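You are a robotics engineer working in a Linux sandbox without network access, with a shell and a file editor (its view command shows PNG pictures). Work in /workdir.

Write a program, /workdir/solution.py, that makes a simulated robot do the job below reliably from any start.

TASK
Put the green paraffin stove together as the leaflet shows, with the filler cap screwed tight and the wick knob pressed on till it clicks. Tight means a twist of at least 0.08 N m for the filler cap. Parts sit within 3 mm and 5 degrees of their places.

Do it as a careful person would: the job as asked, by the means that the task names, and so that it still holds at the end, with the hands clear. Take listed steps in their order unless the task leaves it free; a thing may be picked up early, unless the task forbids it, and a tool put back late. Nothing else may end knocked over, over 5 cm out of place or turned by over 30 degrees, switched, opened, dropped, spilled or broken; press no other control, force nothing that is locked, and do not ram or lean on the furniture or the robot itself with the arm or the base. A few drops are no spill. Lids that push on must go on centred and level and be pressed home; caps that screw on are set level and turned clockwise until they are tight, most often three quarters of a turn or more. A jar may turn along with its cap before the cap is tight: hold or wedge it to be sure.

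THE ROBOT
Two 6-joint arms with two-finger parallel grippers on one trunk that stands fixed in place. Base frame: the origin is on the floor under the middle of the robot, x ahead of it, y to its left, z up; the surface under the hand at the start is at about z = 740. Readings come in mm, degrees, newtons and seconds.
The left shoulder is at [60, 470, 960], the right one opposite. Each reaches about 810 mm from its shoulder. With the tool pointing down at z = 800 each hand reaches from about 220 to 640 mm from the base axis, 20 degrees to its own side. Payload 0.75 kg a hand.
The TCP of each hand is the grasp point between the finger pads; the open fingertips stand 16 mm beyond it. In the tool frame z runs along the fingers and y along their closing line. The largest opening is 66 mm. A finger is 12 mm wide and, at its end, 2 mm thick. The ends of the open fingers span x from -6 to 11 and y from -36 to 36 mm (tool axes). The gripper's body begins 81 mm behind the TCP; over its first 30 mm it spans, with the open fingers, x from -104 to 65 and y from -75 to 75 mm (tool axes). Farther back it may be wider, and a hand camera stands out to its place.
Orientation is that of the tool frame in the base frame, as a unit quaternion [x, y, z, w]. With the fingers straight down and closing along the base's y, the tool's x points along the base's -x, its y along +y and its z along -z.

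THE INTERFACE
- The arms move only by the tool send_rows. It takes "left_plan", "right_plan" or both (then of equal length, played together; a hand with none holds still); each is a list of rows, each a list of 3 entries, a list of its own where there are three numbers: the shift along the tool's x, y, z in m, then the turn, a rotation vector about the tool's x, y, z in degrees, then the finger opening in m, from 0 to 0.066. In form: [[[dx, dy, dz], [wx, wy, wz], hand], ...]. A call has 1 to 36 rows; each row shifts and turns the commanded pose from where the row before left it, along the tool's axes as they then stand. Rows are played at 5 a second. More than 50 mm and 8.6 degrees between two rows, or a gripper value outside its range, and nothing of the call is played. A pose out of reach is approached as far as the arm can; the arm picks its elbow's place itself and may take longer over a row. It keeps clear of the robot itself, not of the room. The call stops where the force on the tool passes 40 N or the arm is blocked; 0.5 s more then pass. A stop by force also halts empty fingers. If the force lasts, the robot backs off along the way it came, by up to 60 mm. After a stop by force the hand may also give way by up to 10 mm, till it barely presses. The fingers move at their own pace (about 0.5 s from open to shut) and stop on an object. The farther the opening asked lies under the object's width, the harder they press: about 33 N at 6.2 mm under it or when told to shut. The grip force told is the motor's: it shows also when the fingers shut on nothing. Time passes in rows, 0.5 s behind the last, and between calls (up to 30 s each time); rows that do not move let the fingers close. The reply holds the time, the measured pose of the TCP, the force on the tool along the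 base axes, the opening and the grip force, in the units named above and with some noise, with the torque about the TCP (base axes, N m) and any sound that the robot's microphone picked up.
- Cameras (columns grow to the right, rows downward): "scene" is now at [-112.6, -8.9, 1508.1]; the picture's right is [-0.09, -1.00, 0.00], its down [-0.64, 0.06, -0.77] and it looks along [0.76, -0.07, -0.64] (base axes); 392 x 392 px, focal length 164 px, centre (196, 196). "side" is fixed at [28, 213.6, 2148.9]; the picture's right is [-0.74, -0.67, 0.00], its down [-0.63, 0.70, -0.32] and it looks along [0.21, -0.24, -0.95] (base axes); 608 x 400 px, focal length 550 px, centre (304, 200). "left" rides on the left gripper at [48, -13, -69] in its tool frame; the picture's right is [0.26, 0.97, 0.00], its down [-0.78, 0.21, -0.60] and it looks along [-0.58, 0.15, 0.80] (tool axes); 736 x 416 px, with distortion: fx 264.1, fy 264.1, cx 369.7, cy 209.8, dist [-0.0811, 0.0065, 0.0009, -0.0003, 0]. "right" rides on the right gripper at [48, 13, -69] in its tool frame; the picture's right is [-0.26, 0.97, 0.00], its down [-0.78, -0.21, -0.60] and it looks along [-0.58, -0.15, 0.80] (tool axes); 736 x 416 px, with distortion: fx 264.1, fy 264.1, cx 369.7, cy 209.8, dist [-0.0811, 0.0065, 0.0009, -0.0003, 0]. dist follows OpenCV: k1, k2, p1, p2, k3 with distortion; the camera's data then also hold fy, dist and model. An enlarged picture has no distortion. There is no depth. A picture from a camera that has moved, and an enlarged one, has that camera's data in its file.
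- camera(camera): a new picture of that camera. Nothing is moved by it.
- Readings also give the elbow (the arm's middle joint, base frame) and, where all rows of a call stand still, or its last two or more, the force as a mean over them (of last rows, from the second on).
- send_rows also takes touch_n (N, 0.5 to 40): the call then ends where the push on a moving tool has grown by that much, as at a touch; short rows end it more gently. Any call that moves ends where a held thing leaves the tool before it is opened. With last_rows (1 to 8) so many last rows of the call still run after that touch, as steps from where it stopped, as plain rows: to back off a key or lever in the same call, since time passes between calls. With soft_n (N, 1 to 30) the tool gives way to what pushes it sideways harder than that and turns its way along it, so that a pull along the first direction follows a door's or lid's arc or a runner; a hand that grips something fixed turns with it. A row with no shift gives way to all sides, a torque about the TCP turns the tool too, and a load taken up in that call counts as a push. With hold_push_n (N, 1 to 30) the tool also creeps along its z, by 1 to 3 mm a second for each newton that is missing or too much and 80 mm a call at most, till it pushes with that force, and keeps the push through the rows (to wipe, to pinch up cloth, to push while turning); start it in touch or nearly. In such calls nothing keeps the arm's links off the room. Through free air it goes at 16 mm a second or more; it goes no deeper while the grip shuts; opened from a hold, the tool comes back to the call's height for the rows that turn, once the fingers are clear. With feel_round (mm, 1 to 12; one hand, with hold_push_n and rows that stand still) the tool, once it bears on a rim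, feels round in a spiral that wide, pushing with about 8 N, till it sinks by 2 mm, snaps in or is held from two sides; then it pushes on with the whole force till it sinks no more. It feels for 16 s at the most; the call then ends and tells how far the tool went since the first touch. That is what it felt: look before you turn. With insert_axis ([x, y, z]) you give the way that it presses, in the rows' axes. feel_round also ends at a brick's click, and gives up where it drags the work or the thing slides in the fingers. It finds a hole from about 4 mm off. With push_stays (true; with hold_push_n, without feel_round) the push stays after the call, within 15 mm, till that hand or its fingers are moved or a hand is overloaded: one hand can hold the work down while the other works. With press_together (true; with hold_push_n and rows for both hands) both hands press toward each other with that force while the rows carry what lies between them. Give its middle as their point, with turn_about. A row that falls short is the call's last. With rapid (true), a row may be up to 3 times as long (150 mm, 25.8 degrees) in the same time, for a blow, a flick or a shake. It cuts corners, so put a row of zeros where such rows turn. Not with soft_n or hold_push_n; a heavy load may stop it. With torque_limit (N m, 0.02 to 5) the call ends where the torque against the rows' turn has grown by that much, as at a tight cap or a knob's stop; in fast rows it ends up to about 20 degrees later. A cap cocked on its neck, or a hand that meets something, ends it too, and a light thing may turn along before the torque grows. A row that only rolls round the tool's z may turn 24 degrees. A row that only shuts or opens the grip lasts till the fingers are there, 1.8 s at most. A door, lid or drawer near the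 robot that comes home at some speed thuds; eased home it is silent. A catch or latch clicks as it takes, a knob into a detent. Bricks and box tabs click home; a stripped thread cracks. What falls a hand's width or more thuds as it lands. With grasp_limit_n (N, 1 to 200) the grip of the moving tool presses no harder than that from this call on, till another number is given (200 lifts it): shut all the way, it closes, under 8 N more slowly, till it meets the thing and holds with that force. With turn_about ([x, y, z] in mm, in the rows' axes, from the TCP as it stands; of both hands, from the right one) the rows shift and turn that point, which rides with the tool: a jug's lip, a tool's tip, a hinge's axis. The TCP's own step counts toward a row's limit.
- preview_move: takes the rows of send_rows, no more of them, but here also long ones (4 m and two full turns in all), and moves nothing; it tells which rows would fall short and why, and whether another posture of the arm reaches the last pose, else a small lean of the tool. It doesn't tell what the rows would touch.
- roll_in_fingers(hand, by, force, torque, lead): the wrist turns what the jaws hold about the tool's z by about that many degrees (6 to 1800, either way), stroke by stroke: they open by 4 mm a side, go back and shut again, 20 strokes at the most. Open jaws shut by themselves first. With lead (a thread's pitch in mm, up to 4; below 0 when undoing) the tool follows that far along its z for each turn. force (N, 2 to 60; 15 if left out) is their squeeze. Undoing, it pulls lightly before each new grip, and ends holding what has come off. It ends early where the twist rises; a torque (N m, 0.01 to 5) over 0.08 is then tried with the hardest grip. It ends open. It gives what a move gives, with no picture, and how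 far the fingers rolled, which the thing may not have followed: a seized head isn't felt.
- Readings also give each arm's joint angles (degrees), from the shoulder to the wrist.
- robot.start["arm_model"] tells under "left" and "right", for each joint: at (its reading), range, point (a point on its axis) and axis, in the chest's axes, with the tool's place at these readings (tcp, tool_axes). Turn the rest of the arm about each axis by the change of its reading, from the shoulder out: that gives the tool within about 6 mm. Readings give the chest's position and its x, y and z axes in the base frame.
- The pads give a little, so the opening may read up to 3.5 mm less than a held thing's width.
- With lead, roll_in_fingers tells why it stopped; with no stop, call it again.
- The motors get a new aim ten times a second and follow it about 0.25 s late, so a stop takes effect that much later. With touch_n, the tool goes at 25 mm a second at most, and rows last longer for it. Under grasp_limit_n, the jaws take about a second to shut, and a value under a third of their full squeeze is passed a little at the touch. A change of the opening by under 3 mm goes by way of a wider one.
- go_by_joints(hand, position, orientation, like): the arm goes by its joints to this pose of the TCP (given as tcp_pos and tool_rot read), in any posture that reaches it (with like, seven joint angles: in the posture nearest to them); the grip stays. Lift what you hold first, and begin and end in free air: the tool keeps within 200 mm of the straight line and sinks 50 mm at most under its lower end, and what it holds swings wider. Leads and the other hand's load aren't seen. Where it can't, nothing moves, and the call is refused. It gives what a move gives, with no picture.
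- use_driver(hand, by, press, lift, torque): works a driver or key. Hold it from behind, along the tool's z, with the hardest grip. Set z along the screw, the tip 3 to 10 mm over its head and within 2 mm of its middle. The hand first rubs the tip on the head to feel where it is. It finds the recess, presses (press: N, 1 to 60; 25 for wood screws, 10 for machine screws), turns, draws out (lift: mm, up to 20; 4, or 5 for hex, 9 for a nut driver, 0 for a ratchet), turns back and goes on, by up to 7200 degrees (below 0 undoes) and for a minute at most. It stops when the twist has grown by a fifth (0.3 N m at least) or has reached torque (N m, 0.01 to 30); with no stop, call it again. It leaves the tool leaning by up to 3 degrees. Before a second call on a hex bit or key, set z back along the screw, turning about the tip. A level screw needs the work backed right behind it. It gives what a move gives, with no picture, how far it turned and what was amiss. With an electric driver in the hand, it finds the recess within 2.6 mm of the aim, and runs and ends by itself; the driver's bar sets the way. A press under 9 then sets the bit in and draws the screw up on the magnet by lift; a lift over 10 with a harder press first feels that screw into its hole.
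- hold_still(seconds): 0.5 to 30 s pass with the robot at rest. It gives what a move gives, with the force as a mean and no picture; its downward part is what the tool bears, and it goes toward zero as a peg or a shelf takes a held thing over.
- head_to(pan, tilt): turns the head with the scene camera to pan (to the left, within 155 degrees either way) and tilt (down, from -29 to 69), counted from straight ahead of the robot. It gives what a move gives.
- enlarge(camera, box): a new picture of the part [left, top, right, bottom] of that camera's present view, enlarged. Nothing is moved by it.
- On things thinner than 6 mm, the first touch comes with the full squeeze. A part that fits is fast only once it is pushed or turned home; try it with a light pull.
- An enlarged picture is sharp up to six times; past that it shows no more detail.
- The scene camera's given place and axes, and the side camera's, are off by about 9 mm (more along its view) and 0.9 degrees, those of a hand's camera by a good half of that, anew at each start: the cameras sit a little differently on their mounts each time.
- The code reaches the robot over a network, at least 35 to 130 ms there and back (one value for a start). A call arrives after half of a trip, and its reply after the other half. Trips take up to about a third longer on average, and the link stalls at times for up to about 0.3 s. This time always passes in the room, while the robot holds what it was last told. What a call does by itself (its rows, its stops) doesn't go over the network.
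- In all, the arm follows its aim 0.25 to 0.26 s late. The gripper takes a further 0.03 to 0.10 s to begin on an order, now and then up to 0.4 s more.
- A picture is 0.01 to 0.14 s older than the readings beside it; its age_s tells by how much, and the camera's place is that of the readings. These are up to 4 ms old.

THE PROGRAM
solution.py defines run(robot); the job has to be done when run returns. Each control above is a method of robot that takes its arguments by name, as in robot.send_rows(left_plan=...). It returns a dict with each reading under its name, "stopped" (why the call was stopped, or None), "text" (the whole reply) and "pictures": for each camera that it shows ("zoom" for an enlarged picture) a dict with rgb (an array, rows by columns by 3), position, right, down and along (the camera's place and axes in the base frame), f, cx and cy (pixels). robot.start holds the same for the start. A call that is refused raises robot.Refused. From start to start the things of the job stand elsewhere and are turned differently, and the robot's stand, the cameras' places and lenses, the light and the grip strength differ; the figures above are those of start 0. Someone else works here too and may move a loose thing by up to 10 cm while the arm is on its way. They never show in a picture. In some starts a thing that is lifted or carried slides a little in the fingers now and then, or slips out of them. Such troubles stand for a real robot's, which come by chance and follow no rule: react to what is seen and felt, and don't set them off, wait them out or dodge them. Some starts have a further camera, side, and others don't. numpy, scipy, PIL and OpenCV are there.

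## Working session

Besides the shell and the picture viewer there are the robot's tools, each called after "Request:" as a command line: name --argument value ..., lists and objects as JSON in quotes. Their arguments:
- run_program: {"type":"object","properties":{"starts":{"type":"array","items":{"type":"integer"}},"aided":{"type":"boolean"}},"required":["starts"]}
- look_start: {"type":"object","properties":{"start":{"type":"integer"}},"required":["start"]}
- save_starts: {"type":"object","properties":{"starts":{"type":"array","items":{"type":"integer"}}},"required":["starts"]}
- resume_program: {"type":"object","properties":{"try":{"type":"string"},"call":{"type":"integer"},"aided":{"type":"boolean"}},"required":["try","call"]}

Start 0 reads:
time_s: 0.0
left_tcp_pos: [352.0, 37.5, 1009.3]
left_tool_rot: [0.001, 1.0, 0.006, -0.005]
left_force: [0.5, -0.4, -0.4]
left_ft_torque: [0.01, 0.03, -0.02]
left_gripper_width: 65.9
left_grasp_force: 0.1
left_joint angles: [55.9, 37.0, 0.0, 44.2, 0.1, 99.6, 55.8]
left_elbow: [188.0, 281.0, 1164.1]
right_tcp_pos: [355.1, -313.4, 1032.2]
right_tool_rot: [-0.001, 1.0, -0.003, -0.003]
right_force: [-0.3, -0.5, -0.1]
right_ft_torque: [0.01, 0.01, -0.03]
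right_gripper_width: 65.9
right_grasp_force: 0.0
right_joint angles: [28.0, -4.2, 0.0, 100.2, -0.1, 84.5, 27.8]
right_elbow: [93.0, -452.0, 1264.1]
chest position: [0.1, -0.1, 960.0]
chest axes: [[1.0, 0.0, 0.0], [0.0, 1.0, 0.0], [0.0, 0.0, 1.0]]
head pan, tilt: [-5.3, 40.0]
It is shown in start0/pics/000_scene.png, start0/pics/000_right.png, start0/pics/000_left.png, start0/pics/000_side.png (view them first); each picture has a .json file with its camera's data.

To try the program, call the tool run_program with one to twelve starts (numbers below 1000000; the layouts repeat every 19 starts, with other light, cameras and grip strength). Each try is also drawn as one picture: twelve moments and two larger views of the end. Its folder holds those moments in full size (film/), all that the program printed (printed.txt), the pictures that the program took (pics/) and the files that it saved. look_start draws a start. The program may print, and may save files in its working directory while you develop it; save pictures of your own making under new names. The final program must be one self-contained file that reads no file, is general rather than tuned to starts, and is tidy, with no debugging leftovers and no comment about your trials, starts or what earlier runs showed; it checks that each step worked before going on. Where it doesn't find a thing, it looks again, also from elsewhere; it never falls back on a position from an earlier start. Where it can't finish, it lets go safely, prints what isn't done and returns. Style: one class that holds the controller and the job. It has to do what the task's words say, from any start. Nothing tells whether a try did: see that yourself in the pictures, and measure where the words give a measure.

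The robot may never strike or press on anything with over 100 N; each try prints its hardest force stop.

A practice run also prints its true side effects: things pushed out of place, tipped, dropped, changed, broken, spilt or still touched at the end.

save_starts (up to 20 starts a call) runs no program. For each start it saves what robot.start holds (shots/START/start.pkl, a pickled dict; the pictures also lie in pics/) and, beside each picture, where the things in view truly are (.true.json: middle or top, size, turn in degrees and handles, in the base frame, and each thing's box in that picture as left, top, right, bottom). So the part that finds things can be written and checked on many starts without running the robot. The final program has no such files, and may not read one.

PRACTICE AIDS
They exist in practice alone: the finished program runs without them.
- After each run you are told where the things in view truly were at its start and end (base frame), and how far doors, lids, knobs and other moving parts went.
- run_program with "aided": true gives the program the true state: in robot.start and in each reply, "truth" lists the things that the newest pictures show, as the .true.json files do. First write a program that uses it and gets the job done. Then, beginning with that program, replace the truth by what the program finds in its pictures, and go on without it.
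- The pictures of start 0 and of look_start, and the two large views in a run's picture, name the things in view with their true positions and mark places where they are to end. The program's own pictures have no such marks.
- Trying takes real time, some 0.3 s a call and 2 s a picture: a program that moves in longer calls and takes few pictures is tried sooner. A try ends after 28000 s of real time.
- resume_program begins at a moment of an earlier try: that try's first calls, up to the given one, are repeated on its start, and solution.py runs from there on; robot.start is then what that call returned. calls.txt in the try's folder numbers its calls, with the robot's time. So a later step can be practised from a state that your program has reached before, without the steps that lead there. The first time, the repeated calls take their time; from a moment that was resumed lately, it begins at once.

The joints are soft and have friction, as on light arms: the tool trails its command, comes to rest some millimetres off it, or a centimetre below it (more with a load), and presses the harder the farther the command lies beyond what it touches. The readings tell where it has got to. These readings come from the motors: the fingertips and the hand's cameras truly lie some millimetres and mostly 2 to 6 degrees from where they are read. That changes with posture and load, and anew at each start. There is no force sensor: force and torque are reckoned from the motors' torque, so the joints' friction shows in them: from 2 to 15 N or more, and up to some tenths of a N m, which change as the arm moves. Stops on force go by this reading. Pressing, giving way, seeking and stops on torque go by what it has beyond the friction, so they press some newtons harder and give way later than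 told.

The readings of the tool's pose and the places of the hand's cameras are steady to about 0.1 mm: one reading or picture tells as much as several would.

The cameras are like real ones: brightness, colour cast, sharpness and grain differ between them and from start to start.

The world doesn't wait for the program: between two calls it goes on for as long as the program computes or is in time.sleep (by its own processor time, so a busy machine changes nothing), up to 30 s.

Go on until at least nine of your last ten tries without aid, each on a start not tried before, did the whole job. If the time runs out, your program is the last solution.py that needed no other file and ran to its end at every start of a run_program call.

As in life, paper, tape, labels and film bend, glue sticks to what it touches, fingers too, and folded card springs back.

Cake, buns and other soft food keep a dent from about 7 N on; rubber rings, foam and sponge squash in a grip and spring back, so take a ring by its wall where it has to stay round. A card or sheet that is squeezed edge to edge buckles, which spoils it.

```bash
cd /workdir; ls -laR . | head -50; cat start0/pics/*.json; nproc; free -g; python3 -V
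```

```text
.:
total 16
drwxr-xr-x  4 agent agent 4096 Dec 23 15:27 .
drwxr-xr-x 22 root  root  4096 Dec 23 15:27 ..
drwxr-xr-x  2 agent agent 4096 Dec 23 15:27 pics
drwxr-xr-x  3 agent agent 4096 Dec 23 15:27 start0

./pics:
total 8
drwxr-xr-x 2 agent agent 4096 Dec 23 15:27 .
drwxr-xr-x 4 agent agent 4096 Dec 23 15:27 ..

./start0:
total 12
drwxr-xr-x 3 agent agent 4096 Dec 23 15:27 .
drwxr-xr-x 4 agent agent 4096 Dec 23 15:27 ..
drwxr-xr-x 2 agent agent 4096 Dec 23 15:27 pics

./start0/pics:
total 1572
drwxr-xr-x 2 agent agent   4096 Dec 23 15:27 .
drwxr-xr-x 3 agent agent   4096 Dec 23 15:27 ..
-rw-r--r-- 1 agent agent    270 Jan  1  1970 000_left.json
-rw-r--r-- 1 agent agent 480310 Jan  1  1970 000_left.png
-rw-r--r-- 1 agent agent    278 Jan  1  1970 000_right.json
-rw-r--r-- 1 agent agent 416619 Jan  1  1970 000_right.png
-rw-r--r-- 1 agent agent    197 Jan  1  1970 000_scene.json
-rw-r--r-- 1 agent agent 280847 Jan  1  1970 000_scene.png
-rw-r--r-- 1 agent agent    196 Jan  1  1970 000_side.json
-rw-r--r-- 1 agent agent 400095 Jan  1  1970 000_side.png
{"position": [304.8, 24.2, 1078.4], "right": [-0.254, 0.9671, 0.0137], "down": [0.7829, 0.1974, 0.59], "along": [0.568, 0.1606, -0.8073], "f": 264.1, "cx": 369.7, "cy": 209.8, "fy": 264.1, "dist": [-0.0811, 0.0065, 0.0009, -0.0003, 0], "model": "radial", "age_s": 0.095}{"position": [307.8, -300.6, 1102.0], "right": [0.2543, 0.9671, -0.0076], "down": [0.7809, -0.2006, 0.5915], "along": [0.5706, -0.1564, -0.8063], "f": 264.1, "cx": 369.7, "cy": 209.8, "fy": 264.1, "dist": [-0.0811, 0.0065, 0.0009, -0.0003, 0], "model": "radial", "age_s": 0.099}{"position": [-112.6, -8.9, 1508.1], "right": [-0.0931, -0.9957, 0.0], "down": [-0.6395, 0.0598, -0.7665], "along": [0.7632, -0.0713, -0.6422], "f": 163.9, "cx": 196.0, "cy":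 196.0, "age_s": 0.116}{"position": [28.0, 213.6, 2148.9], "right": [-0.7428, -0.6695, 0.0], "down": [-0.6348, 0.7044, -0.3175], "along": [0.2125, -0.2358, -0.9483], "f": 549.5, "cx": 304.0, "cy": 200.0, "age_s": 0.112}2
               total        used        free      shared  buff/cache   available
Mem:               3           0           3           0           0           3
Swap:              0           0           0
Python 3.13.15
```

View /workdir/start0/pics/000_scene.png

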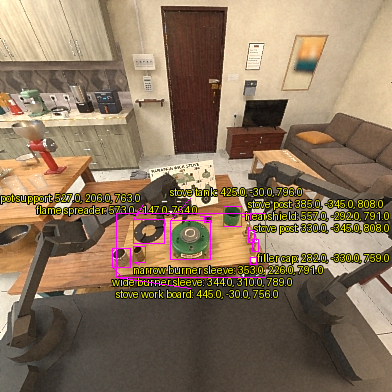

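View /workdir/start0/pics/000_right.png

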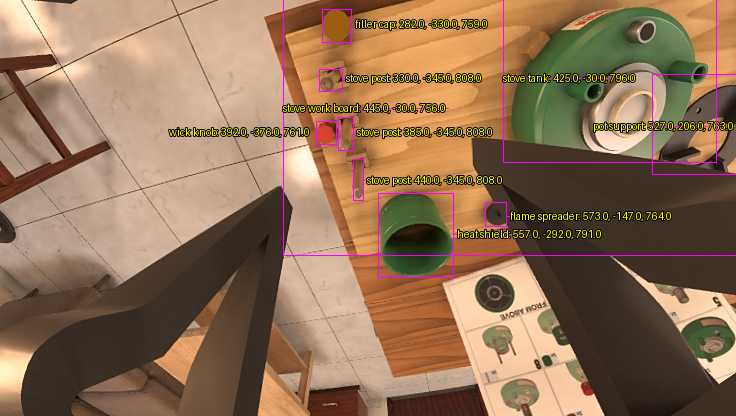

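View /workdir/start0/pics/000_left.png

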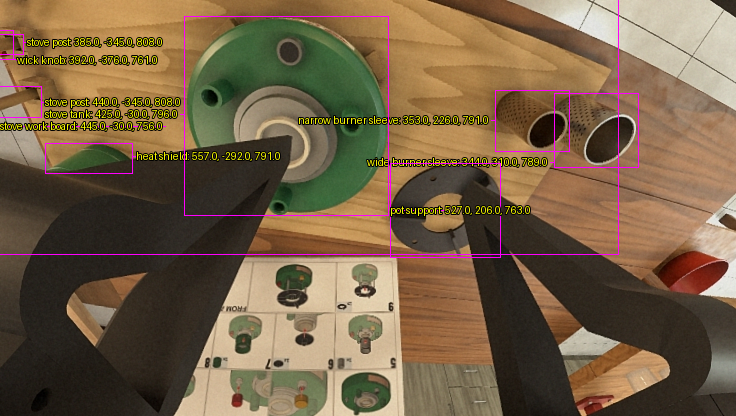

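View /workdir/start0/pics/000_side.png

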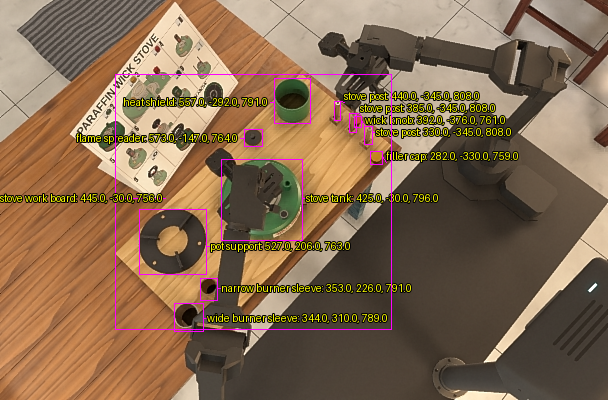

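Request:
save_starts --starts '[0,1,2,3,4,5,6,7,8,9,10,11,12,13,14,15,16,17,18]'

```text
shots/0: start.pkl, pics/000_scene.true.json, pics/000_right.true.json, pics/000_left.true.json, pics/000_side.true.json
shots/1: start.pkl, pics/000_scene.true.json, pics/000_right.true.json, pics/000_left.true.json, pics/000_side.true.json
shots/2: start.pkl, pics/000_scene.true.json, pics/000_right.true.json, pics/000_left.true.json, pics/000_side.true.json
shots/3: start.pkl, pics/000_scene.true.json, pics/000_right.true.json, pics/000_left.true.json, pics/000_side.true.json
shots/4: start.pkl, pics/000_scene.true.json, pics/000_right.true.json, pics/000_left.true.json, pics/000_side.true.json
shots/5: start.pkl, pics/000_scene.true.json, pics/000_right.true.json, pics/000_left.true.json, pics/000_side.true.json
shots/6: start.pkl, pics/000_scene.true.json, pics/000_right.true.json, pics/000_left.true.json, pics/000_side.true.json
shots/7: start.pkl, pics/000_scene.true.json, pics/000_right.true.json, pics/000_left.true.json, pics/000_side.true.json
shots/8: start.pkl, pics/000_scene.true.json, pics/000_right.true.json, pics/000_left.true.json, pics/000_side.true.json
shots/9: start.pkl, pics/000_scene.true.json, pics/000_right.true.json, pics/000_left.true.json, pics/000_side.true.json
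shots/10: start.pkl, pics/000_scene.true.json, pics/000_right.true.json, pics/000_left.true.json, pics/000_side.true.json
shots/11: start.pkl, pics/000_scene.true.json, pics/000_right.true.json, pics/000_left.true.json, pics/000_side.true.json
shots/12: start.pkl, pics/000_scene.true.json, pics/000_right.true.json, pics/000_left.true.json, pics/000_side.true.json
shots/13: start.pkl, pics/000_scene.true.json, pics/000_right.true.json, pics/000_left.true.json, pics/000_side.true.json
shots/14: start.pkl, pics/000_scene.true.json, pics/000_right.true.json, pics/000_left.true.json, pics/000_side.true.json
shots/15: start.pkl, pics/000_scene.true.json, pics/000_right.true.json, pics/000_left.true.json, pics/000_side.true.json
shots/16: start.pkl, pics/000_scene.true.json, pics/000_right.true.json, pics/000_left.true.json, pics/000_side.true.json
shots/17: start.pkl, pics/000_scene.true.json, pics/000_right.true.json, pics/000_left.true.json, pics/000_side.true.json
shots/18: start.pkl, pics/000_scene.true.json, pics/000_right.true.json, pics/000_left.true.json, pics/000_side.true.json
```

```bash
cd /workdir; ls -R shots | head -40; python3 -c "
import pickle
d=pickle.load(open('shots/0/start.pkl','rb'))
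for k,v in d.items():
    if k=='pictures':
        for c,p in v.items(): print(c,{a:(b.shape if hasattr(b,'shape') else b) for a,b in p.items()})
    else: print(k,repr(v))
"; cat shots/0/pics/*side.true.json; pip list 2>/dev/null
```

```text
shots:
0
1
10
11
12
13
14
15
16
17
18
2
3
4
5
6
7
8
9

shots/0:
pics
start.pkl

shots/0/pics:
000_left.json
000_left.png
000_left.true.json
000_right.json
000_right.png
000_right.true.json
000_scene.json
000_scene.png
000_scene.true.json
000_side.json
000_side.png
000_side.true.json

shots/1:
stopped None
text 'time_s: 0.0\nleft_tcp_pos: [352.0, 37.5, 1009.3]\nleft_tool_rot: [0.001, 1.0, 0.006, -0.005]\nleft_force: [0.5, -0.4, -0.4]\nleft_ft_torque: [0.01, 0.03, -0.02]\nleft_gripper_width: 65.9\nleft_grasp_force: 0.1\nleft_joint angles: [55.9, 37.0, 0.0, 44.2, 0.1, 99.6, 55.8]\nleft_elbow: [188.0, 281.0, 1164.1]\nright_tcp_pos: [355.1, -313.4, 1032.2]\nright_tool_rot: [-0.001, 1.0, -0.003, -0.003]\nright_force: [-0.3, -0.5, -0.1]\nright_ft_torque: [0.01, 0.01, -0.03]\nright_gripper_width: 65.9\nright_grasp_force: 0.0\nright_joint angles: [28.0, -4.2, 0.0, 100.2, -0.1, 84.5, 27.8]\nright_elbow: [93.0, -452.0, 1264.1]\nchest position: [0.1, -0.1, 960.0]\nchest axes: [[1.0, 0.0, 0.0], [0.0, 1.0, 0.0], [0.0, 0.0, 1.0]]\nhead pan, tilt: [-5.3, 40.0]'
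time_s 0.0
left_tcp_pos [352.0, 37.5, 1009.3]
left_tool_rot [0.001, 1.0, 0.006, -0.005]
left_force [0.5, -0.4, -0.4]
left_ft_torque [0.01, 0.03, -0.02]
left_gripper_width 65.9
left_grasp_force 0.1
left_joint angles [55.9, 37.0, 0.0, 44.2, 0.1, 99.6, 55.8]
left_elbow [188.0, 281.0, 1164.1]
right_tcp_pos [355.1, -313.4, 1032.2]
right_tool_rot [-0.001, 1.0, -0.003, -0.003]
right_force [-0.3, -0.5, -0.1]
right_ft_torque [0.01, 0.01, -0.03]
right_gripper_width 65.9
right_grasp_force 0.0
right_joint angles [28.0, -4.2, 0.0, 100.2, -0.1, 84.5, 27.8]
right_elbow [93.0, -452.0, 1264.1]
chest position [0.1, -0.1, 960.0]
chest axes [[1.0, 0.0, 0.0], [0.0, 1.0, 0.0], [0.0, 0.0, 1.0]]
head pan, tilt [-5.3, 40.0]
scene {'position': (3,), 'right': (3,), 'down': (3,), 'along': (3,), 'f': 163.9, 'cx': 196.0, 'cy': 196.0, 'age_s': 0.116, 'rgb': (392, 392, 3)}
right {'position': (3,), 'right': (3,), 'down': (3,), 'along': (3,), 'f': 264.1, 'cx': 369.7, 'cy': 209.8, 'fy': 264.1, 'dist': (5,), 'model': 'radial', 'age_s': 0.099, 'rgb': (416, 736, 3)}
left {'position': (3,), 'right': (3,), 'down': (3,), 'along': (3,), 'f': 264.1, 'cx': 369.7, 'cy': 209.8, 'fy': 264.1, 'dist': (5,), 'model': 'radial', 'age_s': 0.095, 'rgb': (416, 736, 3)}
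side {'position': (3,), 'right': (3,), 'down': (3,), 'along': (3,), 'f': 549.5, 'cx': 304.0, 'cy': 200.0, 'age_s': 0.112, 'rgb': (400, 608, 3)}
arm_model {'left': {'at': [55.91, 37.05, 0.0, 44.23, 0.15, 99.61, 55.79], 'range': [[-175.0, 175.0], [-104.0, 70.0], [0.0, 0.0], [2.0, 178.0], [-175.0, 175.0], [-105.0, 126.0], [-175.0, 175.0]], 'point': [[60.0, 470.0, -48.1], [60.0, 470.0, 0.0], [60.0, 470.0, 0.0], [188.0, 281.0, 203.6], [298.8, 117.3, 233.9], [354.2, 35.4, 249.1], [353.0, 36.6, 144.3]], 'axis': [[0.0, 0.0, -1.0], [0.8281, 0.5605, 0.0], [0.0, 0.0, 0.0], [0.8281, 0.5605, 0.0], [-0.5541, 0.8186, -0.1516], [0.8283, 0.5602, -0.0025], [0.0108, -0.0114, 0.9999]], 'slides': [False, False, False, False, False, False, False], 'tcp': [352.1, 37.7, 49.3], 'tool_axes': [[-0.9999, 0.0016, 0.01], [0.0017, 0.9999, 0.0114], [-0.01, 0.0114, -0.9999]]}, 'right': {'at': [27.98, -4.16, 0.0, 100.2, -0.08, 84.51, 27.84], 'range': [[-175.0, 175.0], [-104.0, 70.0], [0.0, 0.0], [2.0, 178.0], [-175.0, 175.0], [-105.0, 126.0], [-175.0, 175.0]], 'point': [[60.0, -470.0, -48.0], [60.0, -470.0, 0.0], [60.0, -470.0, 0.0], [93.2, -452.4, 303.5], [268.9, -359.0, 282.5], [356.7, -312.4, 272.0], [355.9, -313.0, 167.2]], 'axis': [[0.0, 0.0, 1.0], [-0.4692, 0.8831, 0.0], [0.0, 0.0, 0.0], [-0.4692, 0.8831, 0.0], [0.8782, 0.4666, -0.1051], [-0.4693, 0.883, -0.0014], [-0.0078, -0.0058, -1.0]], 'slides': [False, False, False, False, False, False, False], 'tcp': [355.2, -313.5, 72.3], 'tool_axes': [[-1.0, -0.0017, 0.007], [-0.0018, 1.0, -0.0057], [-0.007, -0.0058, -1.0]]}}
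{"time_s": 0.0, "things": [{"name": "narrow burner sleeve", "centre": [353.0, 226.0, 791.0], "size": [42.0, 42.0, 78.0], "yaw": -135.0, "tilt": 0, "foot_top_z": [752.0, 830.0], "box": [200, 278, 217, 300]}, {"name": "wide burner sleeve", "centre": [344.0, 310.0, 789.0], "size": [60.0, 60.0, 74.0], "yaw": -172.0, "tilt": 0, "foot_top_z": [752.0, 826.0], "box": [174, 303, 203, 331]}, {"name": "flame spreader", "centre": [573.0, -147.0, 764.0], "size": [49.0, 49.0, 25.0], "yaw": -104.0, "tilt": 0, "foot_top_z": [752.0, 777.0], "box": [244, 129, 262, 146]}, {"name": "heat shield", "centre": [557.0, -292.0, 791.0], "size": [97.0, 97.0, 78.0], "yaw": 112.0, "tilt": 0, "foot_top_z": [752.0, 830.0], "box": [274, 78, 310, 123]}, {"name": "stove post", "centre": [330.0, -345.0, 808.0], "size": [12.0, 12.0, 113.0], "yaw": -90.0, "tilt": 0, "foot_top_z": [752.0, 865.0], "box": [364, 126, 372, 144]}, {"name": "stove post", "centre": [385.0, -345.0, 808.0], "size": [12.0, 12.0, 113.0], "yaw": -90.0, "tilt": 0, "foot_top_z": [752.0, 865.0], "box": [349, 113, 356, 132]}, {"name": "stove post", "centre": [440.0, -345.0, 808.0], "size": [12.0, 12.0, 113.0], "yaw": -90.0, "tilt": 0, "foot_top_z": [752.0, 865.0], "box": [334, 101, 340, 120]}, {"name": "pot support", "centre": [527.0, 206.0, 763.0], "size": [176.0, 173.0, 23.0], "yaw": 7.0, "tilt": 0, "foot_top_z": [752.0, 775.0], "box": [139, 209, 206, 274]}, {"name": "filler cap", "centre": [282.0, -330.0, 759.0], "size": [30.0, 30.0, 15.0], "yaw": -73.0, "tilt": 0, "foot_top_z": [752.0, 767.0], "box": [370, 151, 382, 164]}, {"name": "wick knob", "centre": [392.0, -376.0, 761.0], "size": [24.0, 24.0, 19.0], "yaw": 85.0, "tilt": 0, "foot_top_z": [752.0, 771.0], "box": [354, 116, 361, 127]}, {"name": "stove tank", "centre": [425.0, -30.0, 796.0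], "size": [210.0, 210.0, 88.0], "yaw": -90.0, "tilt": 0, "foot_top_z": [752.0, 840.0], "box": [221, 159, 302, 240]}, {"name": "stove work board", "centre": [445.0, -30.0, 756.0], "size": [720.0, 340.0, 32.0], "yaw": -90.0, "tilt": 0, "foot_top_z": [740.0, 772.0], "box": [115, 74, 391, 329]}]}
```

```bash
cd /workdir; python3 -c "
import json,glob,pickle
for s in range(19):
    T={}
    d=pickle.load(open(f'shots/{s}/start.pkl','rb'))
    th=[]
    for f in sorted(glob.glob(f'shots/{s}/pics/*.true.json')):
        for t in json.load(open(f))['things']:
            k=(t['name'],tuple(t['centre']))
            if k not in T: T[k]=t
    print('==',s,list(d['pictures']),d['left_tcp_pos'],d['right_tcp_pos'],d['chest position'],d['head pan, tilt'])
    print('  ','; '.join(f\"{k[0].replace('burner sleeve','').replace('stove ','')[:8]} {int(k[1][0])},{int(k[1][1])},{int(k[1][2])} y{int(t['yaw'])}\"+(f' t{t[\"tilt\"]}' if t['tilt'] else '') for k,t in sorted(T.items())))
    if s in (1,2,3,4,5): print('  ',[(k[0][:8],t['size']) for k,t in sorted(T.items())])
"; python3 -c "
import cv2,scipy,numpy,PIL;print(cv2.__version__,scipy.__version__,numpy.__version__,PIL.__version__)"; python3 -c "import matplotlib; print(matplotlib.__version__)"; python3 -c "import mujoco"; which gcc g++
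```

```text
== 0 ['scene', 'right', 'left', 'side'] [352.0, 37.5, 1009.3] [355.1, -313.4, 1032.2] [0.1, -0.1, 960.0] [-5.3, 40.0]
   filler c 282,-330,759 y-73; flame sp 573,-147,764 y-104; heat shi 557,-292,791 y112; narrow  353,226,791 y-135; pot supp 527,206,763 y7; post 330,-345,808 y-90; post 385,-345,808 y-90; post 440,-345,808 y-90; tank 425,-30,796 y-90; work boa 445,-30,756 y-90; wick kno 392,-376,761 y85; wide  344,310,789 y-172
== 1 ['scene', 'right', 'left', 'side'] [290.0, 14.4, 1052.9] [360.9, -301.4, 1040.2] [-0.0, 0.2, 960.0] [6.4, 54.3]
   filler c 378,-235,759 y103; flame sp 525,-327,764 y-117; heat shi 492,-168,791 y115; narrow  358,168,791 y59; pot supp 506,348,763 y126; post 330,-295,808 y-90; post 385,-295,808 y-90; post 440,-295,808 y-90; tank 425,20,796 y-90; work boa 445,20,756 y-90; wick kno 314,-222,761 y-113; wide  302,309,789 y42
   [('filler c', [30.0, 30.0, 15.0]), ('flame sp', [49.0, 49.0, 25.0]), ('heat shi', [97.0, 97.0, 78.0]), ('narrow b', [42.0, 42.0, 78.0]), ('pot supp', [176.0, 173.0, 23.0]), ('stove po', [12.0, 12.0, 113.0]), ('stove po', [12.0, 12.0, 113.0]), ('stove po', [12.0, 12.0, 113.0]), ('stove ta', [210.0, 210.0, 88.0]), ('stove wo', [720.0, 340.0, 32.0]), ('wick kno', [24.0, 24.0, 19.0]), ('wide bur', [60.0, 60.0, 74.0])]
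== 2 ['scene', 'right', 'left', 'side'] [331.2, 125.9, 989.7] [305.7, -179.5, 1072.2] [-0.1, -0.1, 959.8] [22.3, 58.6]
   filler c 348,-24,759 y-161; flame sp 417,-52,764 y51; heat shi 575,-35,791 y-90; narrow  402,30,791 y177; pot supp 423,412,763 y52; post 380,-145,808 y-90; post 435,-145,808 y-90; post 490,-145,808 y-90; tank 475,170,796 y-90; work boa 495,170,756 y-90; wick kno 589,-117,761 y177; wide  646,251,789 y88
   [('filler c', [30.0, 30.0, 15.0]), ('flame sp', [49.0, 49.0, 25.0]), ('heat shi', [97.0, 97.0, 78.0]), ('narrow b', [42.0, 42.0, 78.0]), ('pot supp', [176.0, 173.0, 23.0]), ('stove po', [12.0, 12.0, 113.0]), ('stove po', [12.0, 12.0, 113.0]), ('stove po', [12.0, 12.0, 113.0]), ('stove ta', [210.0, 210.0, 88.0]), ('stove wo', [720.0, 340.0, 32.0]), ('wick kno', [24.0, 24.0, 19.0]), ('wide bur', [60.0, 60.0, 74.0])]
== 3 ['scene', 'right', 'left', 'side'] [340.6, 95.2, 989.0] [356.5, -218.6, 1052.8] [0.0, 0.1, 960.0] [11.0, 45.7]
   filler c 360,-129,759 y96; flame sp 429,-161,764 y108; heat shi 567,-140,791 y171; narrow  570,147,791 y177; pot supp 509,374,763 y-56; post 330,-245,808 y-90; post 385,-245,808 y-90; post 440,-245,808 y-90; tank 425,70,796 y-90; work boa 445,70,756 y-90; wick kno 521,-236,761 y94; wide  307,249,789 y1
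   [('filler c', [30.0, 30.0, 15.0]), ('flame sp', [49.0, 49.0, 25.0]), ('heat shi', [97.0, 97.0, 78.0]), ('narrow b', [42.0, 42.0, 78.0]), ('pot supp', [176.0, 173.0, 23.0]), ('stove po', [12.0, 12.0, 113.0]), ('stove po', [12.0, 12.0, 113.0]), ('stove po', [12.0, 12.0, 113.0]), ('stove ta', [210.0, 210.0, 88.0]), ('stove wo', [720.0, 340.0, 32.0]), ('wick kno', [24.0, 24.0, 19.0]), ('wide bur', [60.0, 60.0, 74.0])]
== 4 ['scene', 'right', 'left', 'side'] [343.7, 84.6, 988.4] [318.9, -153.7, 1024.9] [-0.1, -0.1, 959.9] [13.0, 63.7]
   filler c 610,-119,759 y-108; flame sp 293,-131,764 y-77; heat shi 410,-83,791 y142; narrow  310,309,791 y-84; pot supp 494,411,763 y-180; leaflet 742,151,873 y-92; post 330,-195,808 y-90; post 385,-195,808 y-90; post 440,-195,808 y-90; tank 425,120,796 y-90; work boa 445,120,756 y-90; wick kno 295,-195,761 y-81; wide  332,471,789 y-19
   [('filler c', [30.0, 30.0, 15.0]), ('flame sp', [49.0, 49.0, 25.0]), ('heat shi', [97.0, 97.0, 78.0]), ('narrow b', [42.0, 42.0, 78.0]), ('pot supp', [176.0, 173.0, 23.0]), ('stove le', [420.0, 193.0, 265.0]), ('stove po', [12.0, 12.0, 113.0]), ('stove po', [12.0, 12.0, 113.0]), ('stove po', [12.0, 12.0, 113.0]), ('stove ta', [210.0, 210.0, 88.0]), ('stove wo', [720.0, 340.0, 32.0]), ('wick kno', [24.0, 24.0, 19.0]), ('wide bur', [60.0, 60.0, 74.0])]
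== 5 ['scene', 'right', 'left', 'side'] [334.4, 116.0, 990.0] [308.6, -174.3, 1114.8] [-0.1, 0.2, 960.1] [16.7, 63.3]
   filler c 577,73,759 y-4; flame sp 301,-126,764 y153; heat shi 571,-147,791 y169; narrow  359,275,791 y-94; pot supp 450,440,763 y171; post 330,-195,808 y-90; post 385,-195,808 y-90; post 440,-195,808 y-90; tank 425,120,796 y-90; work boa 445,120,756 y-90; wick kno 286,129,761 y19; wide  295,418,789 y6
   [('filler c', [30.0, 30.0, 15.0]), ('flame sp', [49.0, 49.0, 25.0]), ('heat shi', [97.0, 97.0, 78.0]), ('narrow b', [42.0, 42.0, 78.0]), ('pot supp', [176.0, 173.0, 23.0]), ('stove po', [12.0, 12.0, 113.0]), ('stove po', [12.0, 12.0, 113.0]), ('stove po', [12.0, 12.0, 113.0]), ('stove ta', [210.0, 210.0, 88.0]), ('stove wo', [720.0, 340.0, 32.0]), ('wick kno', [24.0, 24.0, 19.0]), ('wide bur', [60.0, 60.0, 74.0])]
== 6 ['scene', 'right', 'left', 'side'] [288.2, 33.0, 1055.8] [340.7, -314.3, 1117.6] [-0.1, -0.3, 960.1] [7.2, 54.6]
   filler c 277,13,759 y131; flame sp 534,-281,764 y-120; heat shi 525,-185,791 y-90; narrow  285,190,791 y35; pot supp 529,326,763 y172; post 330,-295,808 y-90; post 385,-295,808 y-90; post 440,-295,808 y-90; tank 425,20,796 y-90; work boa 445,20,756 y-90; wick kno 582,10,761 y70; wide  297,333,789 y-170
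== 7 ['scene', 'right', 'left', 'side'] [332.1, 121.9, 989.3] [320.1, -150.8, 1036.1] [-0.0, -0.1, 960.1] [17.9, 49.3]
   filler c 388,-26,759 y-122; flame sp 552,-67,764 y-98; heat shi 666,-33,791 y108; narrow  677,289,791 y17; pot supp 562,469,763 y165; post 430,-145,808 y-90; post 485,-145,808 y-90; post 540,-145,808 y-90; tank 525,170,796 y-90; work boa 545,170,756 y-90; wick kno 647,-135,761 y178; wide  405,430,789 y18
== 8 ['scene', 'right', 'left', 'side'] [334.0, 117.6, 989.3] [361.1, -210.0, 1017.3] [-0.0, 0.2, 960.0] [11.5, 58.8]
   filler c 295,-62,759 y-57; flame sp 338,-128,764 y63; heat shi 528,-151,791 y-65; narrow  358,290,791 y-5; pot supp 518,348,763 y16; post 330,-195,808 y-90; post 385,-195,808 y-90; post 440,-195,808 y-90; tank 425,120,796 y-90; work boa 445,120,756 y-90; wick kno 291,49,761 y179; wide  292,369,789 y167
== 9 ['scene', 'right', 'left', 'side'] [375.2, 301.4, 1016.2] [344.2, -82.3, 989.2] [0.0, 0.0, 959.9] [11.4, 50.8]
   filler c 624,219,759 y110; flame sp 329,-66,764 y-84; heat shi 594,40,791 y178; narrow  624,293,791 y-159; pot supp 562,568,763 y26; post 380,-45,808 y-90; post 435,-45,808 y-90; post 490,-45,808 y-90; tank 475,270,796 y-90; work boa 495,270,756 y-90; wick kno 330,105,761 y39; wide  380,487,789 y125
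== 10 ['scene', 'right', 'left', 'side'] [350.1, 54.0, 1021.7] [299.6, -189.0, 1091.1] [-0.2, 0.1, 959.8] [4.2, 56.6]
   filler c 634,-137,759 y124; flame sp 445,-229,764 y-158; heat shi 658,-284,791 y-122; narrow  410,200,791 y145; pot supp 594,339,763 y-16; post 430,-295,808 y-90; post 485,-295,808 y-90; post 540,-295,808 y-90; tank 525,20,796 y-90; work boa 545,20,756 y-90; wick kno 379,2,761 y-84; wide  435,324,789 y170
== 11 ['scene', 'right', 'left', 'side'] [354.1, 0.1, 987.4] [287.9, -368.2, 1037.8] [-0.0, -0.2, 959.9] [4.4, 52.2]
   filler c 303,-236,759 y-142; flame sp 377,-211,764 y-39; heat shi 571,-317,791 y-105; narrow  284,130,791 y26; pot supp 503,295,763 y67; leaflet 766,-83,873 y-90; post 330,-345,808 y-90; post 385,-345,808 y-90; post 440,-345,808 y-90; tank 425,-30,796 y-90; work boa 445,-30,756 y-90; wick kno 478,-331,761 y-73; wide  332,262,789 y-13
== 12 ['scene', 'right', 'left', 'side'] [287.4, 40.4, 1042.7] [382.1, -287.5, 1058.1] [0.0, -0.1, 960.0] [6.3, 47.9]
   filler c 448,-154,759 y106; flame sp 326,55,764 y91; heat shi 547,-159,791 y-172; narrow  380,190,791 y83; pot supp 589,328,763 y91; post 380,-295,808 y-90; post 435,-295,808 y-90; post 490,-295,808 y-90; tank 475,20,796 y-90; work boa 495,20,756 y-90; wick kno 435,-258,761 y-79; wide  517,179,789 y-97
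== 13 ['scene', 'right', 'left', 'side'] [327.2, 135.9, 1033.7] [316.9, -158.5, 1083.3] [0.1, -0.1, 960.1] [1.7, 52.1]
   filler c 371,-184,759 y-31; flame sp 621,-143,764 y176; heat shi 557,-31,791 y-11; narrow  643,220,791 y52; pot supp 540,518,763 y147; post 380,-145,808 y-90; post 435,-145,808 y-90; post 490,-145,808 y-90; tank 475,170,796 y-90; work boa 495,170,756 y-90; wick kno 570,-186,761 y1; wide  350,337,789 y69
== 14 ['scene', 'right', 'left', 'side'] [347.3, 69.3, 989.0] [335.8, -250.0, 1091.3] [-0.1, 0.0, 959.9] [10.8, 45.2]
   filler c 306,-89,759 y-80; flame sp 531,-91,764 y157; heat shi 551,-195,791 y103; narrow  572,66,791 y67; pot supp 510,347,763 y2; post 330,-195,808 y-90; post 385,-195,808 y-90; post 440,-195,808 y-90; tank 425,120,796 y-90; work boa 445,120,756 y-90; wick kno 595,-48,761 y51; wide  355,418,789 y35
== 15 ['scene', 'right', 'left', 'side'] [348.1, 65.3, 1024.2] [397.4, -313.9, 1039.2] [-0.0, 0.0, 959.9] [14.4, 51.7]
   filler c 585,-225,759 y-141; flame sp 345,-57,764 y-5; heat shi 631,-96,791 y169; narrow  424,-56,791 y167; pot supp 538,433,763 y-2; post 380,-195,808 y-90; post 435,-195,808 y-90; post 490,-195,808 y-90; tank 475,120,796 y-90; work boa 495,120,756 y-90; wick kno 520,-239,761 y-38; wide  362,353,789 y140
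== 16 ['scene', 'right', 'left', 'side'] [343.4, 86.8, 1037.6] [368.6, -198.4, 1011.0] [0.2, -0.1, 960.1] [16.1, 62.6]
   filler c 345,-121,759 y-42; flame sp 642,-158,764 y76; heat shi 625,-51,791 y-92; narrow  328,205,791 y-179; pot supp 527,418,763 y-119; post 380,-195,808 y-90; post 435,-195,808 y-90; post 490,-195,808 y-90; tank 475,120,796 y-90; work boa 495,120,756 y-90; wick kno 543,-29,761 y61; wide  353,433,789 y-114
== 17 ['scene', 'right', 'left', 'side'] [319.5, 153.6, 1022.2] [324.6, -140.8, 989.9] [0.1, 0.1, 960.2] [6.4, 44.9]
   filler c 293,-128,759 y109; flame sp 603,138,764 y-25; heat shi 552,-131,791 y-60; narrow  283,228,791 y-93; pot supp 507,406,763 y23; post 330,-195,808 y-90; post 385,-195,808 y-90; post 440,-195,808 y-90; tank 425,120,796 y-90; work boa 445,120,756 y-90; wick kno 429,-91,761 y156; wide  288,358,789 y-113
== 18 ['scene', 'right', 'left', 'side'] [289.0, 22.7, 1043.8] [306.3, -322.5, 1048.3] [0.1, 0.0, 960.2] [4.9, 47.3]
   filler c 314,-83,754 y152 t32; flame sp 356,-214,764 y-35; heat shi 570,-206,791 y81; narrow  326,-16,791 y-10; pot supp 552,272,763 y139; post 380,-345,808 y-90; post 435,-345,808 y-90; post 490,-345,808 y-90; tank 475,-30,796 y-90; work boa 495,-30,756 y-90; wick kno 485,-189,761 y-116; wide  343,237,789 y110
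4.12.0 1.16.1 2.3.5 12.3.0Traceback (most recent call last):
  File "<string>", line 1, in <module>
    import matplotlib; print(matplotlib.__version__)
    ^^^^^^^^^^^^^^^^^
ModuleNotFoundError: No module named 'matplotlib'
which: no gcc in (/usr/local/sbin:/usr/local/bin:/usr/sbin:/usr/bin:/sbin:/bin)
which: no g++ in (/usr/local/sbin:/usr/local/bin:/usr/sbin:/usr/bin:/sbin:/bin)
```

```bash
cd /workdir; mkdir -p tmp; python3 -c "
from PIL import Image
W=Image.new('RGB',(608*3,400*4))
for i,s in enumerate(range(1,13)):
    W.paste(Image.open(f'shots/{s}/pics/000_side.png'),((i%3)*608,(i//3)*400))
W.save('tmp/a.png')
"
```

```text
(no output)
```

View /workdir/tmp/a.png

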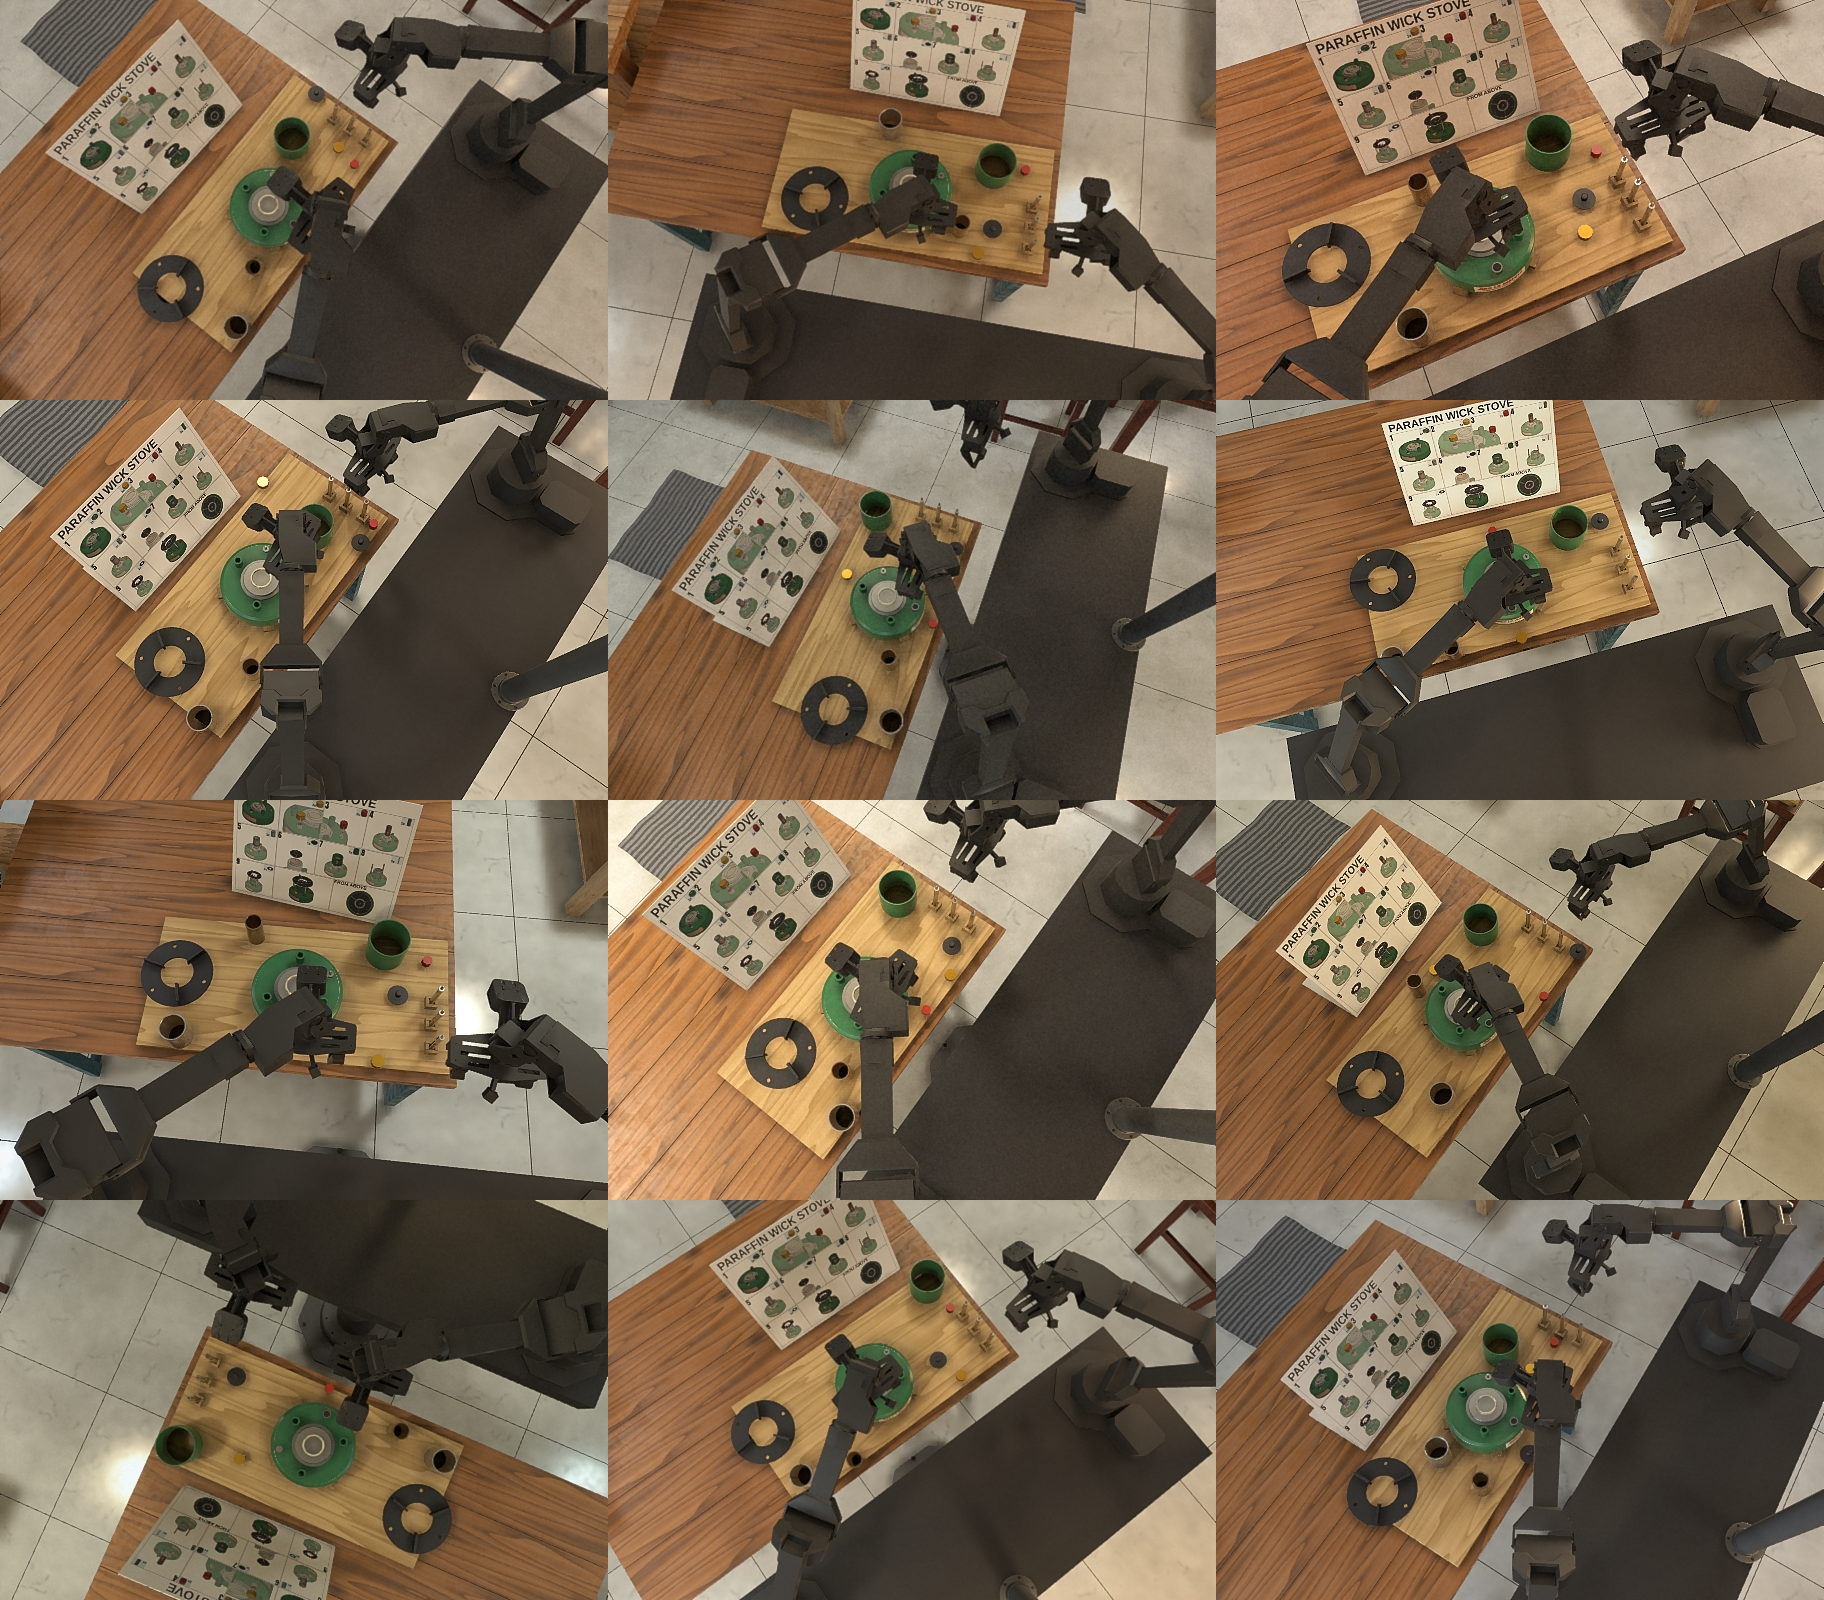

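```bash
cd /workdir; cat > solution.py <<'EOF'
import numpy as np
def run(robot):
    r=robot.enlarge(camera="side", box=[95,10,395,180])
    print(r['text'])
    print({k:(v if k!='rgb' else v.shape) for k,v in r['pictures']['zoom'].items()})
    r=robot.enlarge(camera="side", box=[95,30,225,130])
    r=robot.enlarge(camera="side", box=[200,10,330,110])
    r=robot.enlarge(camera="side", box=[110,85,240,185])
    r=robot.enlarge(camera="side", box=[220,70,350,170])
    r=robot.enlarge(camera="side", box=[340,130,470,260])
    r=robot.enlarge(camera="side", box=[50,210,180,340])
    print([x for x in dir(robot)])
EOF
```

```text
(no output)
```

Request:
run_program --starts '[3]' --aided true

```text
start 3: the program ran to its end; ended at 1 s after 7 calls; force stops 0; side effects: none; picture: runs/002_start3/film.png
truly, at the start (base frame, mm): narrow burner sleeve middle [570.0, 147.0, 791.0], turned 177.0 degrees; wide burner sleeve middle [307.0, 249.0, 789.0], turned 1.0 degrees; flame spreader middle [429.0, -161.0, 764.0], turned 108.0 degrees; heat shield middle [567.0, -140.0, 791.0], turned 171.0 degrees; stove post middle [330.0, -245.0, 808.0], turned -90.0 degrees; stove post middle [385.0, -245.0, 808.0], turned -90.0 degrees; stove post middle [440.0, -245.0, 808.0], turned -90.0 degrees; pot support middle [509.0, 374.0, 763.0], turned -56.0 degrees; filler cap middle [360.0, -129.0, 759.0], turned 96.0 degrees; wick knob middle [521.0, -236.0, 761.0], turned 94.0 degrees; stove tank middle [425.0, 70.0, 796.0], turned -90.0 degrees; stove work board middle [445.0, 70.0, 756.0], turned -90.0 degrees
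truly, at the end (base frame, mm): narrow burner sleeve middle [570.0, 147.0, 791.0], turned 177.0 degrees; wide burner sleeve middle [307.0, 249.0, 789.0], turned 1.0 degrees; flame spreader middle [429.0, -161.0, 764.0], turned 108.0 degrees; heat shield middle [567.0, -140.0, 791.0], turned 171.0 degrees; stove post middle [330.0, -245.0, 808.0], turned -90.0 degrees; stove post middle [385.0, -245.0, 808.0], turned -90.0 degrees; stove post middle [440.0, -245.0, 808.0], turned -90.0 degrees; pot support middle [509.0, 374.0, 763.0], turned -56.0 degrees; filler cap middle [360.0, -129.0, 759.0], turned 96.0 degrees; wick knob middle [521.0, -236.0, 761.0], turned 94.0 degrees; stove tank middle [425.0, 70.0, 796.0], turned -90.0 degrees; stove work board middle [445.0, 70.0, 756.0], turned -90.0 degrees
2.03 times; it has an f, cx and cy of its own
{'position': array([  31.4,  160.7, 1796.9]), 'right': array([-0.4034, -0.915 ,  0.    ]), 'down': array([-0.8278,  0.365 , -0.426 ]), 'along': array([ 0.3898, -0.1718, -0.9047]), 'f': 1107.1, 'cx': 423.6, 'cy': 405.3, 'age_s': 0.049, 'rgb': (400, 608, 3)}
['Refused', '__class__', '__delattr__', '__dict__', '__dir__', '__doc__', '__eq__', '__firstlineno__', '__format__', '__ge__', '__getattr__', '__getattribute__', '__getstate__', '__gt__', '__hash__', '__init__', '__init_subclass__', '__le__', '__lt__', '__module__', '__ne__', '__new__', '__reduce__', '__reduce_ex__', '__repr__', '__setattr__', '__sizeof__', '__static_attributes__', '__str__', '__subclasshook__', '__weakref__', '_answer', '_n', 'start']
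```

```bash
cd /workdir; ls -R runs/002_start3; cat runs/002_start3/calls.txt; cat runs/002_start3/printed.txt | head -5; python3 -c "
from PIL import Image
import glob
fs=sorted(glob.glob('runs/002_start3/pics/*zoom.png'))
W=Image.new('RGB',(608*2,400*3))
for i,f in enumerate(fs[1:7]):
    W.paste(Image.open(f),((i%2)*608,(i//2)*400))
W.save('tmp/a.png')
"
```

```text
runs/002_start3:
calls.txt
film
film.png
pics
printed.txt
solution.py

runs/002_start3/film:
00_0s.png
01_0s.png
02_0s.png
03_0s.png
04_0s.png
05_0s.png
06_1s.png
07_1s.png
08_1s.png
09_1s.png
10_1s.png
11_1s.png

runs/002_start3/pics:
000_left.json
000_left.png
000_right.json
000_right.png
000_scene.json
000_scene.png
000_side.json
000_side.png
001_zoom.json
001_zoom.png
002_zoom.json
002_zoom.png
003_zoom.json
003_zoom.png
004_zoom.json
004_zoom.png
005_zoom.json
005_zoom.png
006_zoom.json
006_zoom.png
007_zoom.json
007_zoom.png
1 0.1 s enlarge
2 0.1 s enlarge
3 0.2 s enlarge
4 0.3 s enlarge
5 0.4 s enlarge
6 0.4 s enlarge
7 0.5 s enlarge
2.03 times; it has an f, cx and cy of its own
{'position': array([  31.4,  160.7, 1796.9]), 'right': array([-0.4034, -0.915 ,  0.    ]), 'down': array([-0.8278,  0.365 , -0.426 ]), 'along': array([ 0.3898, -0.1718, -0.9047]), 'f': 1107.1, 'cx': 423.6, 'cy': 405.3, 'age_s': 0.049, 'rgb': (400, 608, 3)}
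['Refused', '__class__', '__delattr__', '__dict__', '__dir__', '__doc__', '__eq__', '__firstlineno__', '__format__', '__ge__', '__getattr__', '__getattribute__', '__getstate__', '__gt__', '__hash__', '__init__', '__init_subclass__', '__le__', '__lt__', '__module__', '__ne__', '__new__', '__reduce__', '__reduce_ex__', '__repr__', '__setattr__', '__sizeof__', '__static_attributes__', '__str__', '__subclasshook__', '__weakref__', '_answer', '_n', 'start']
```

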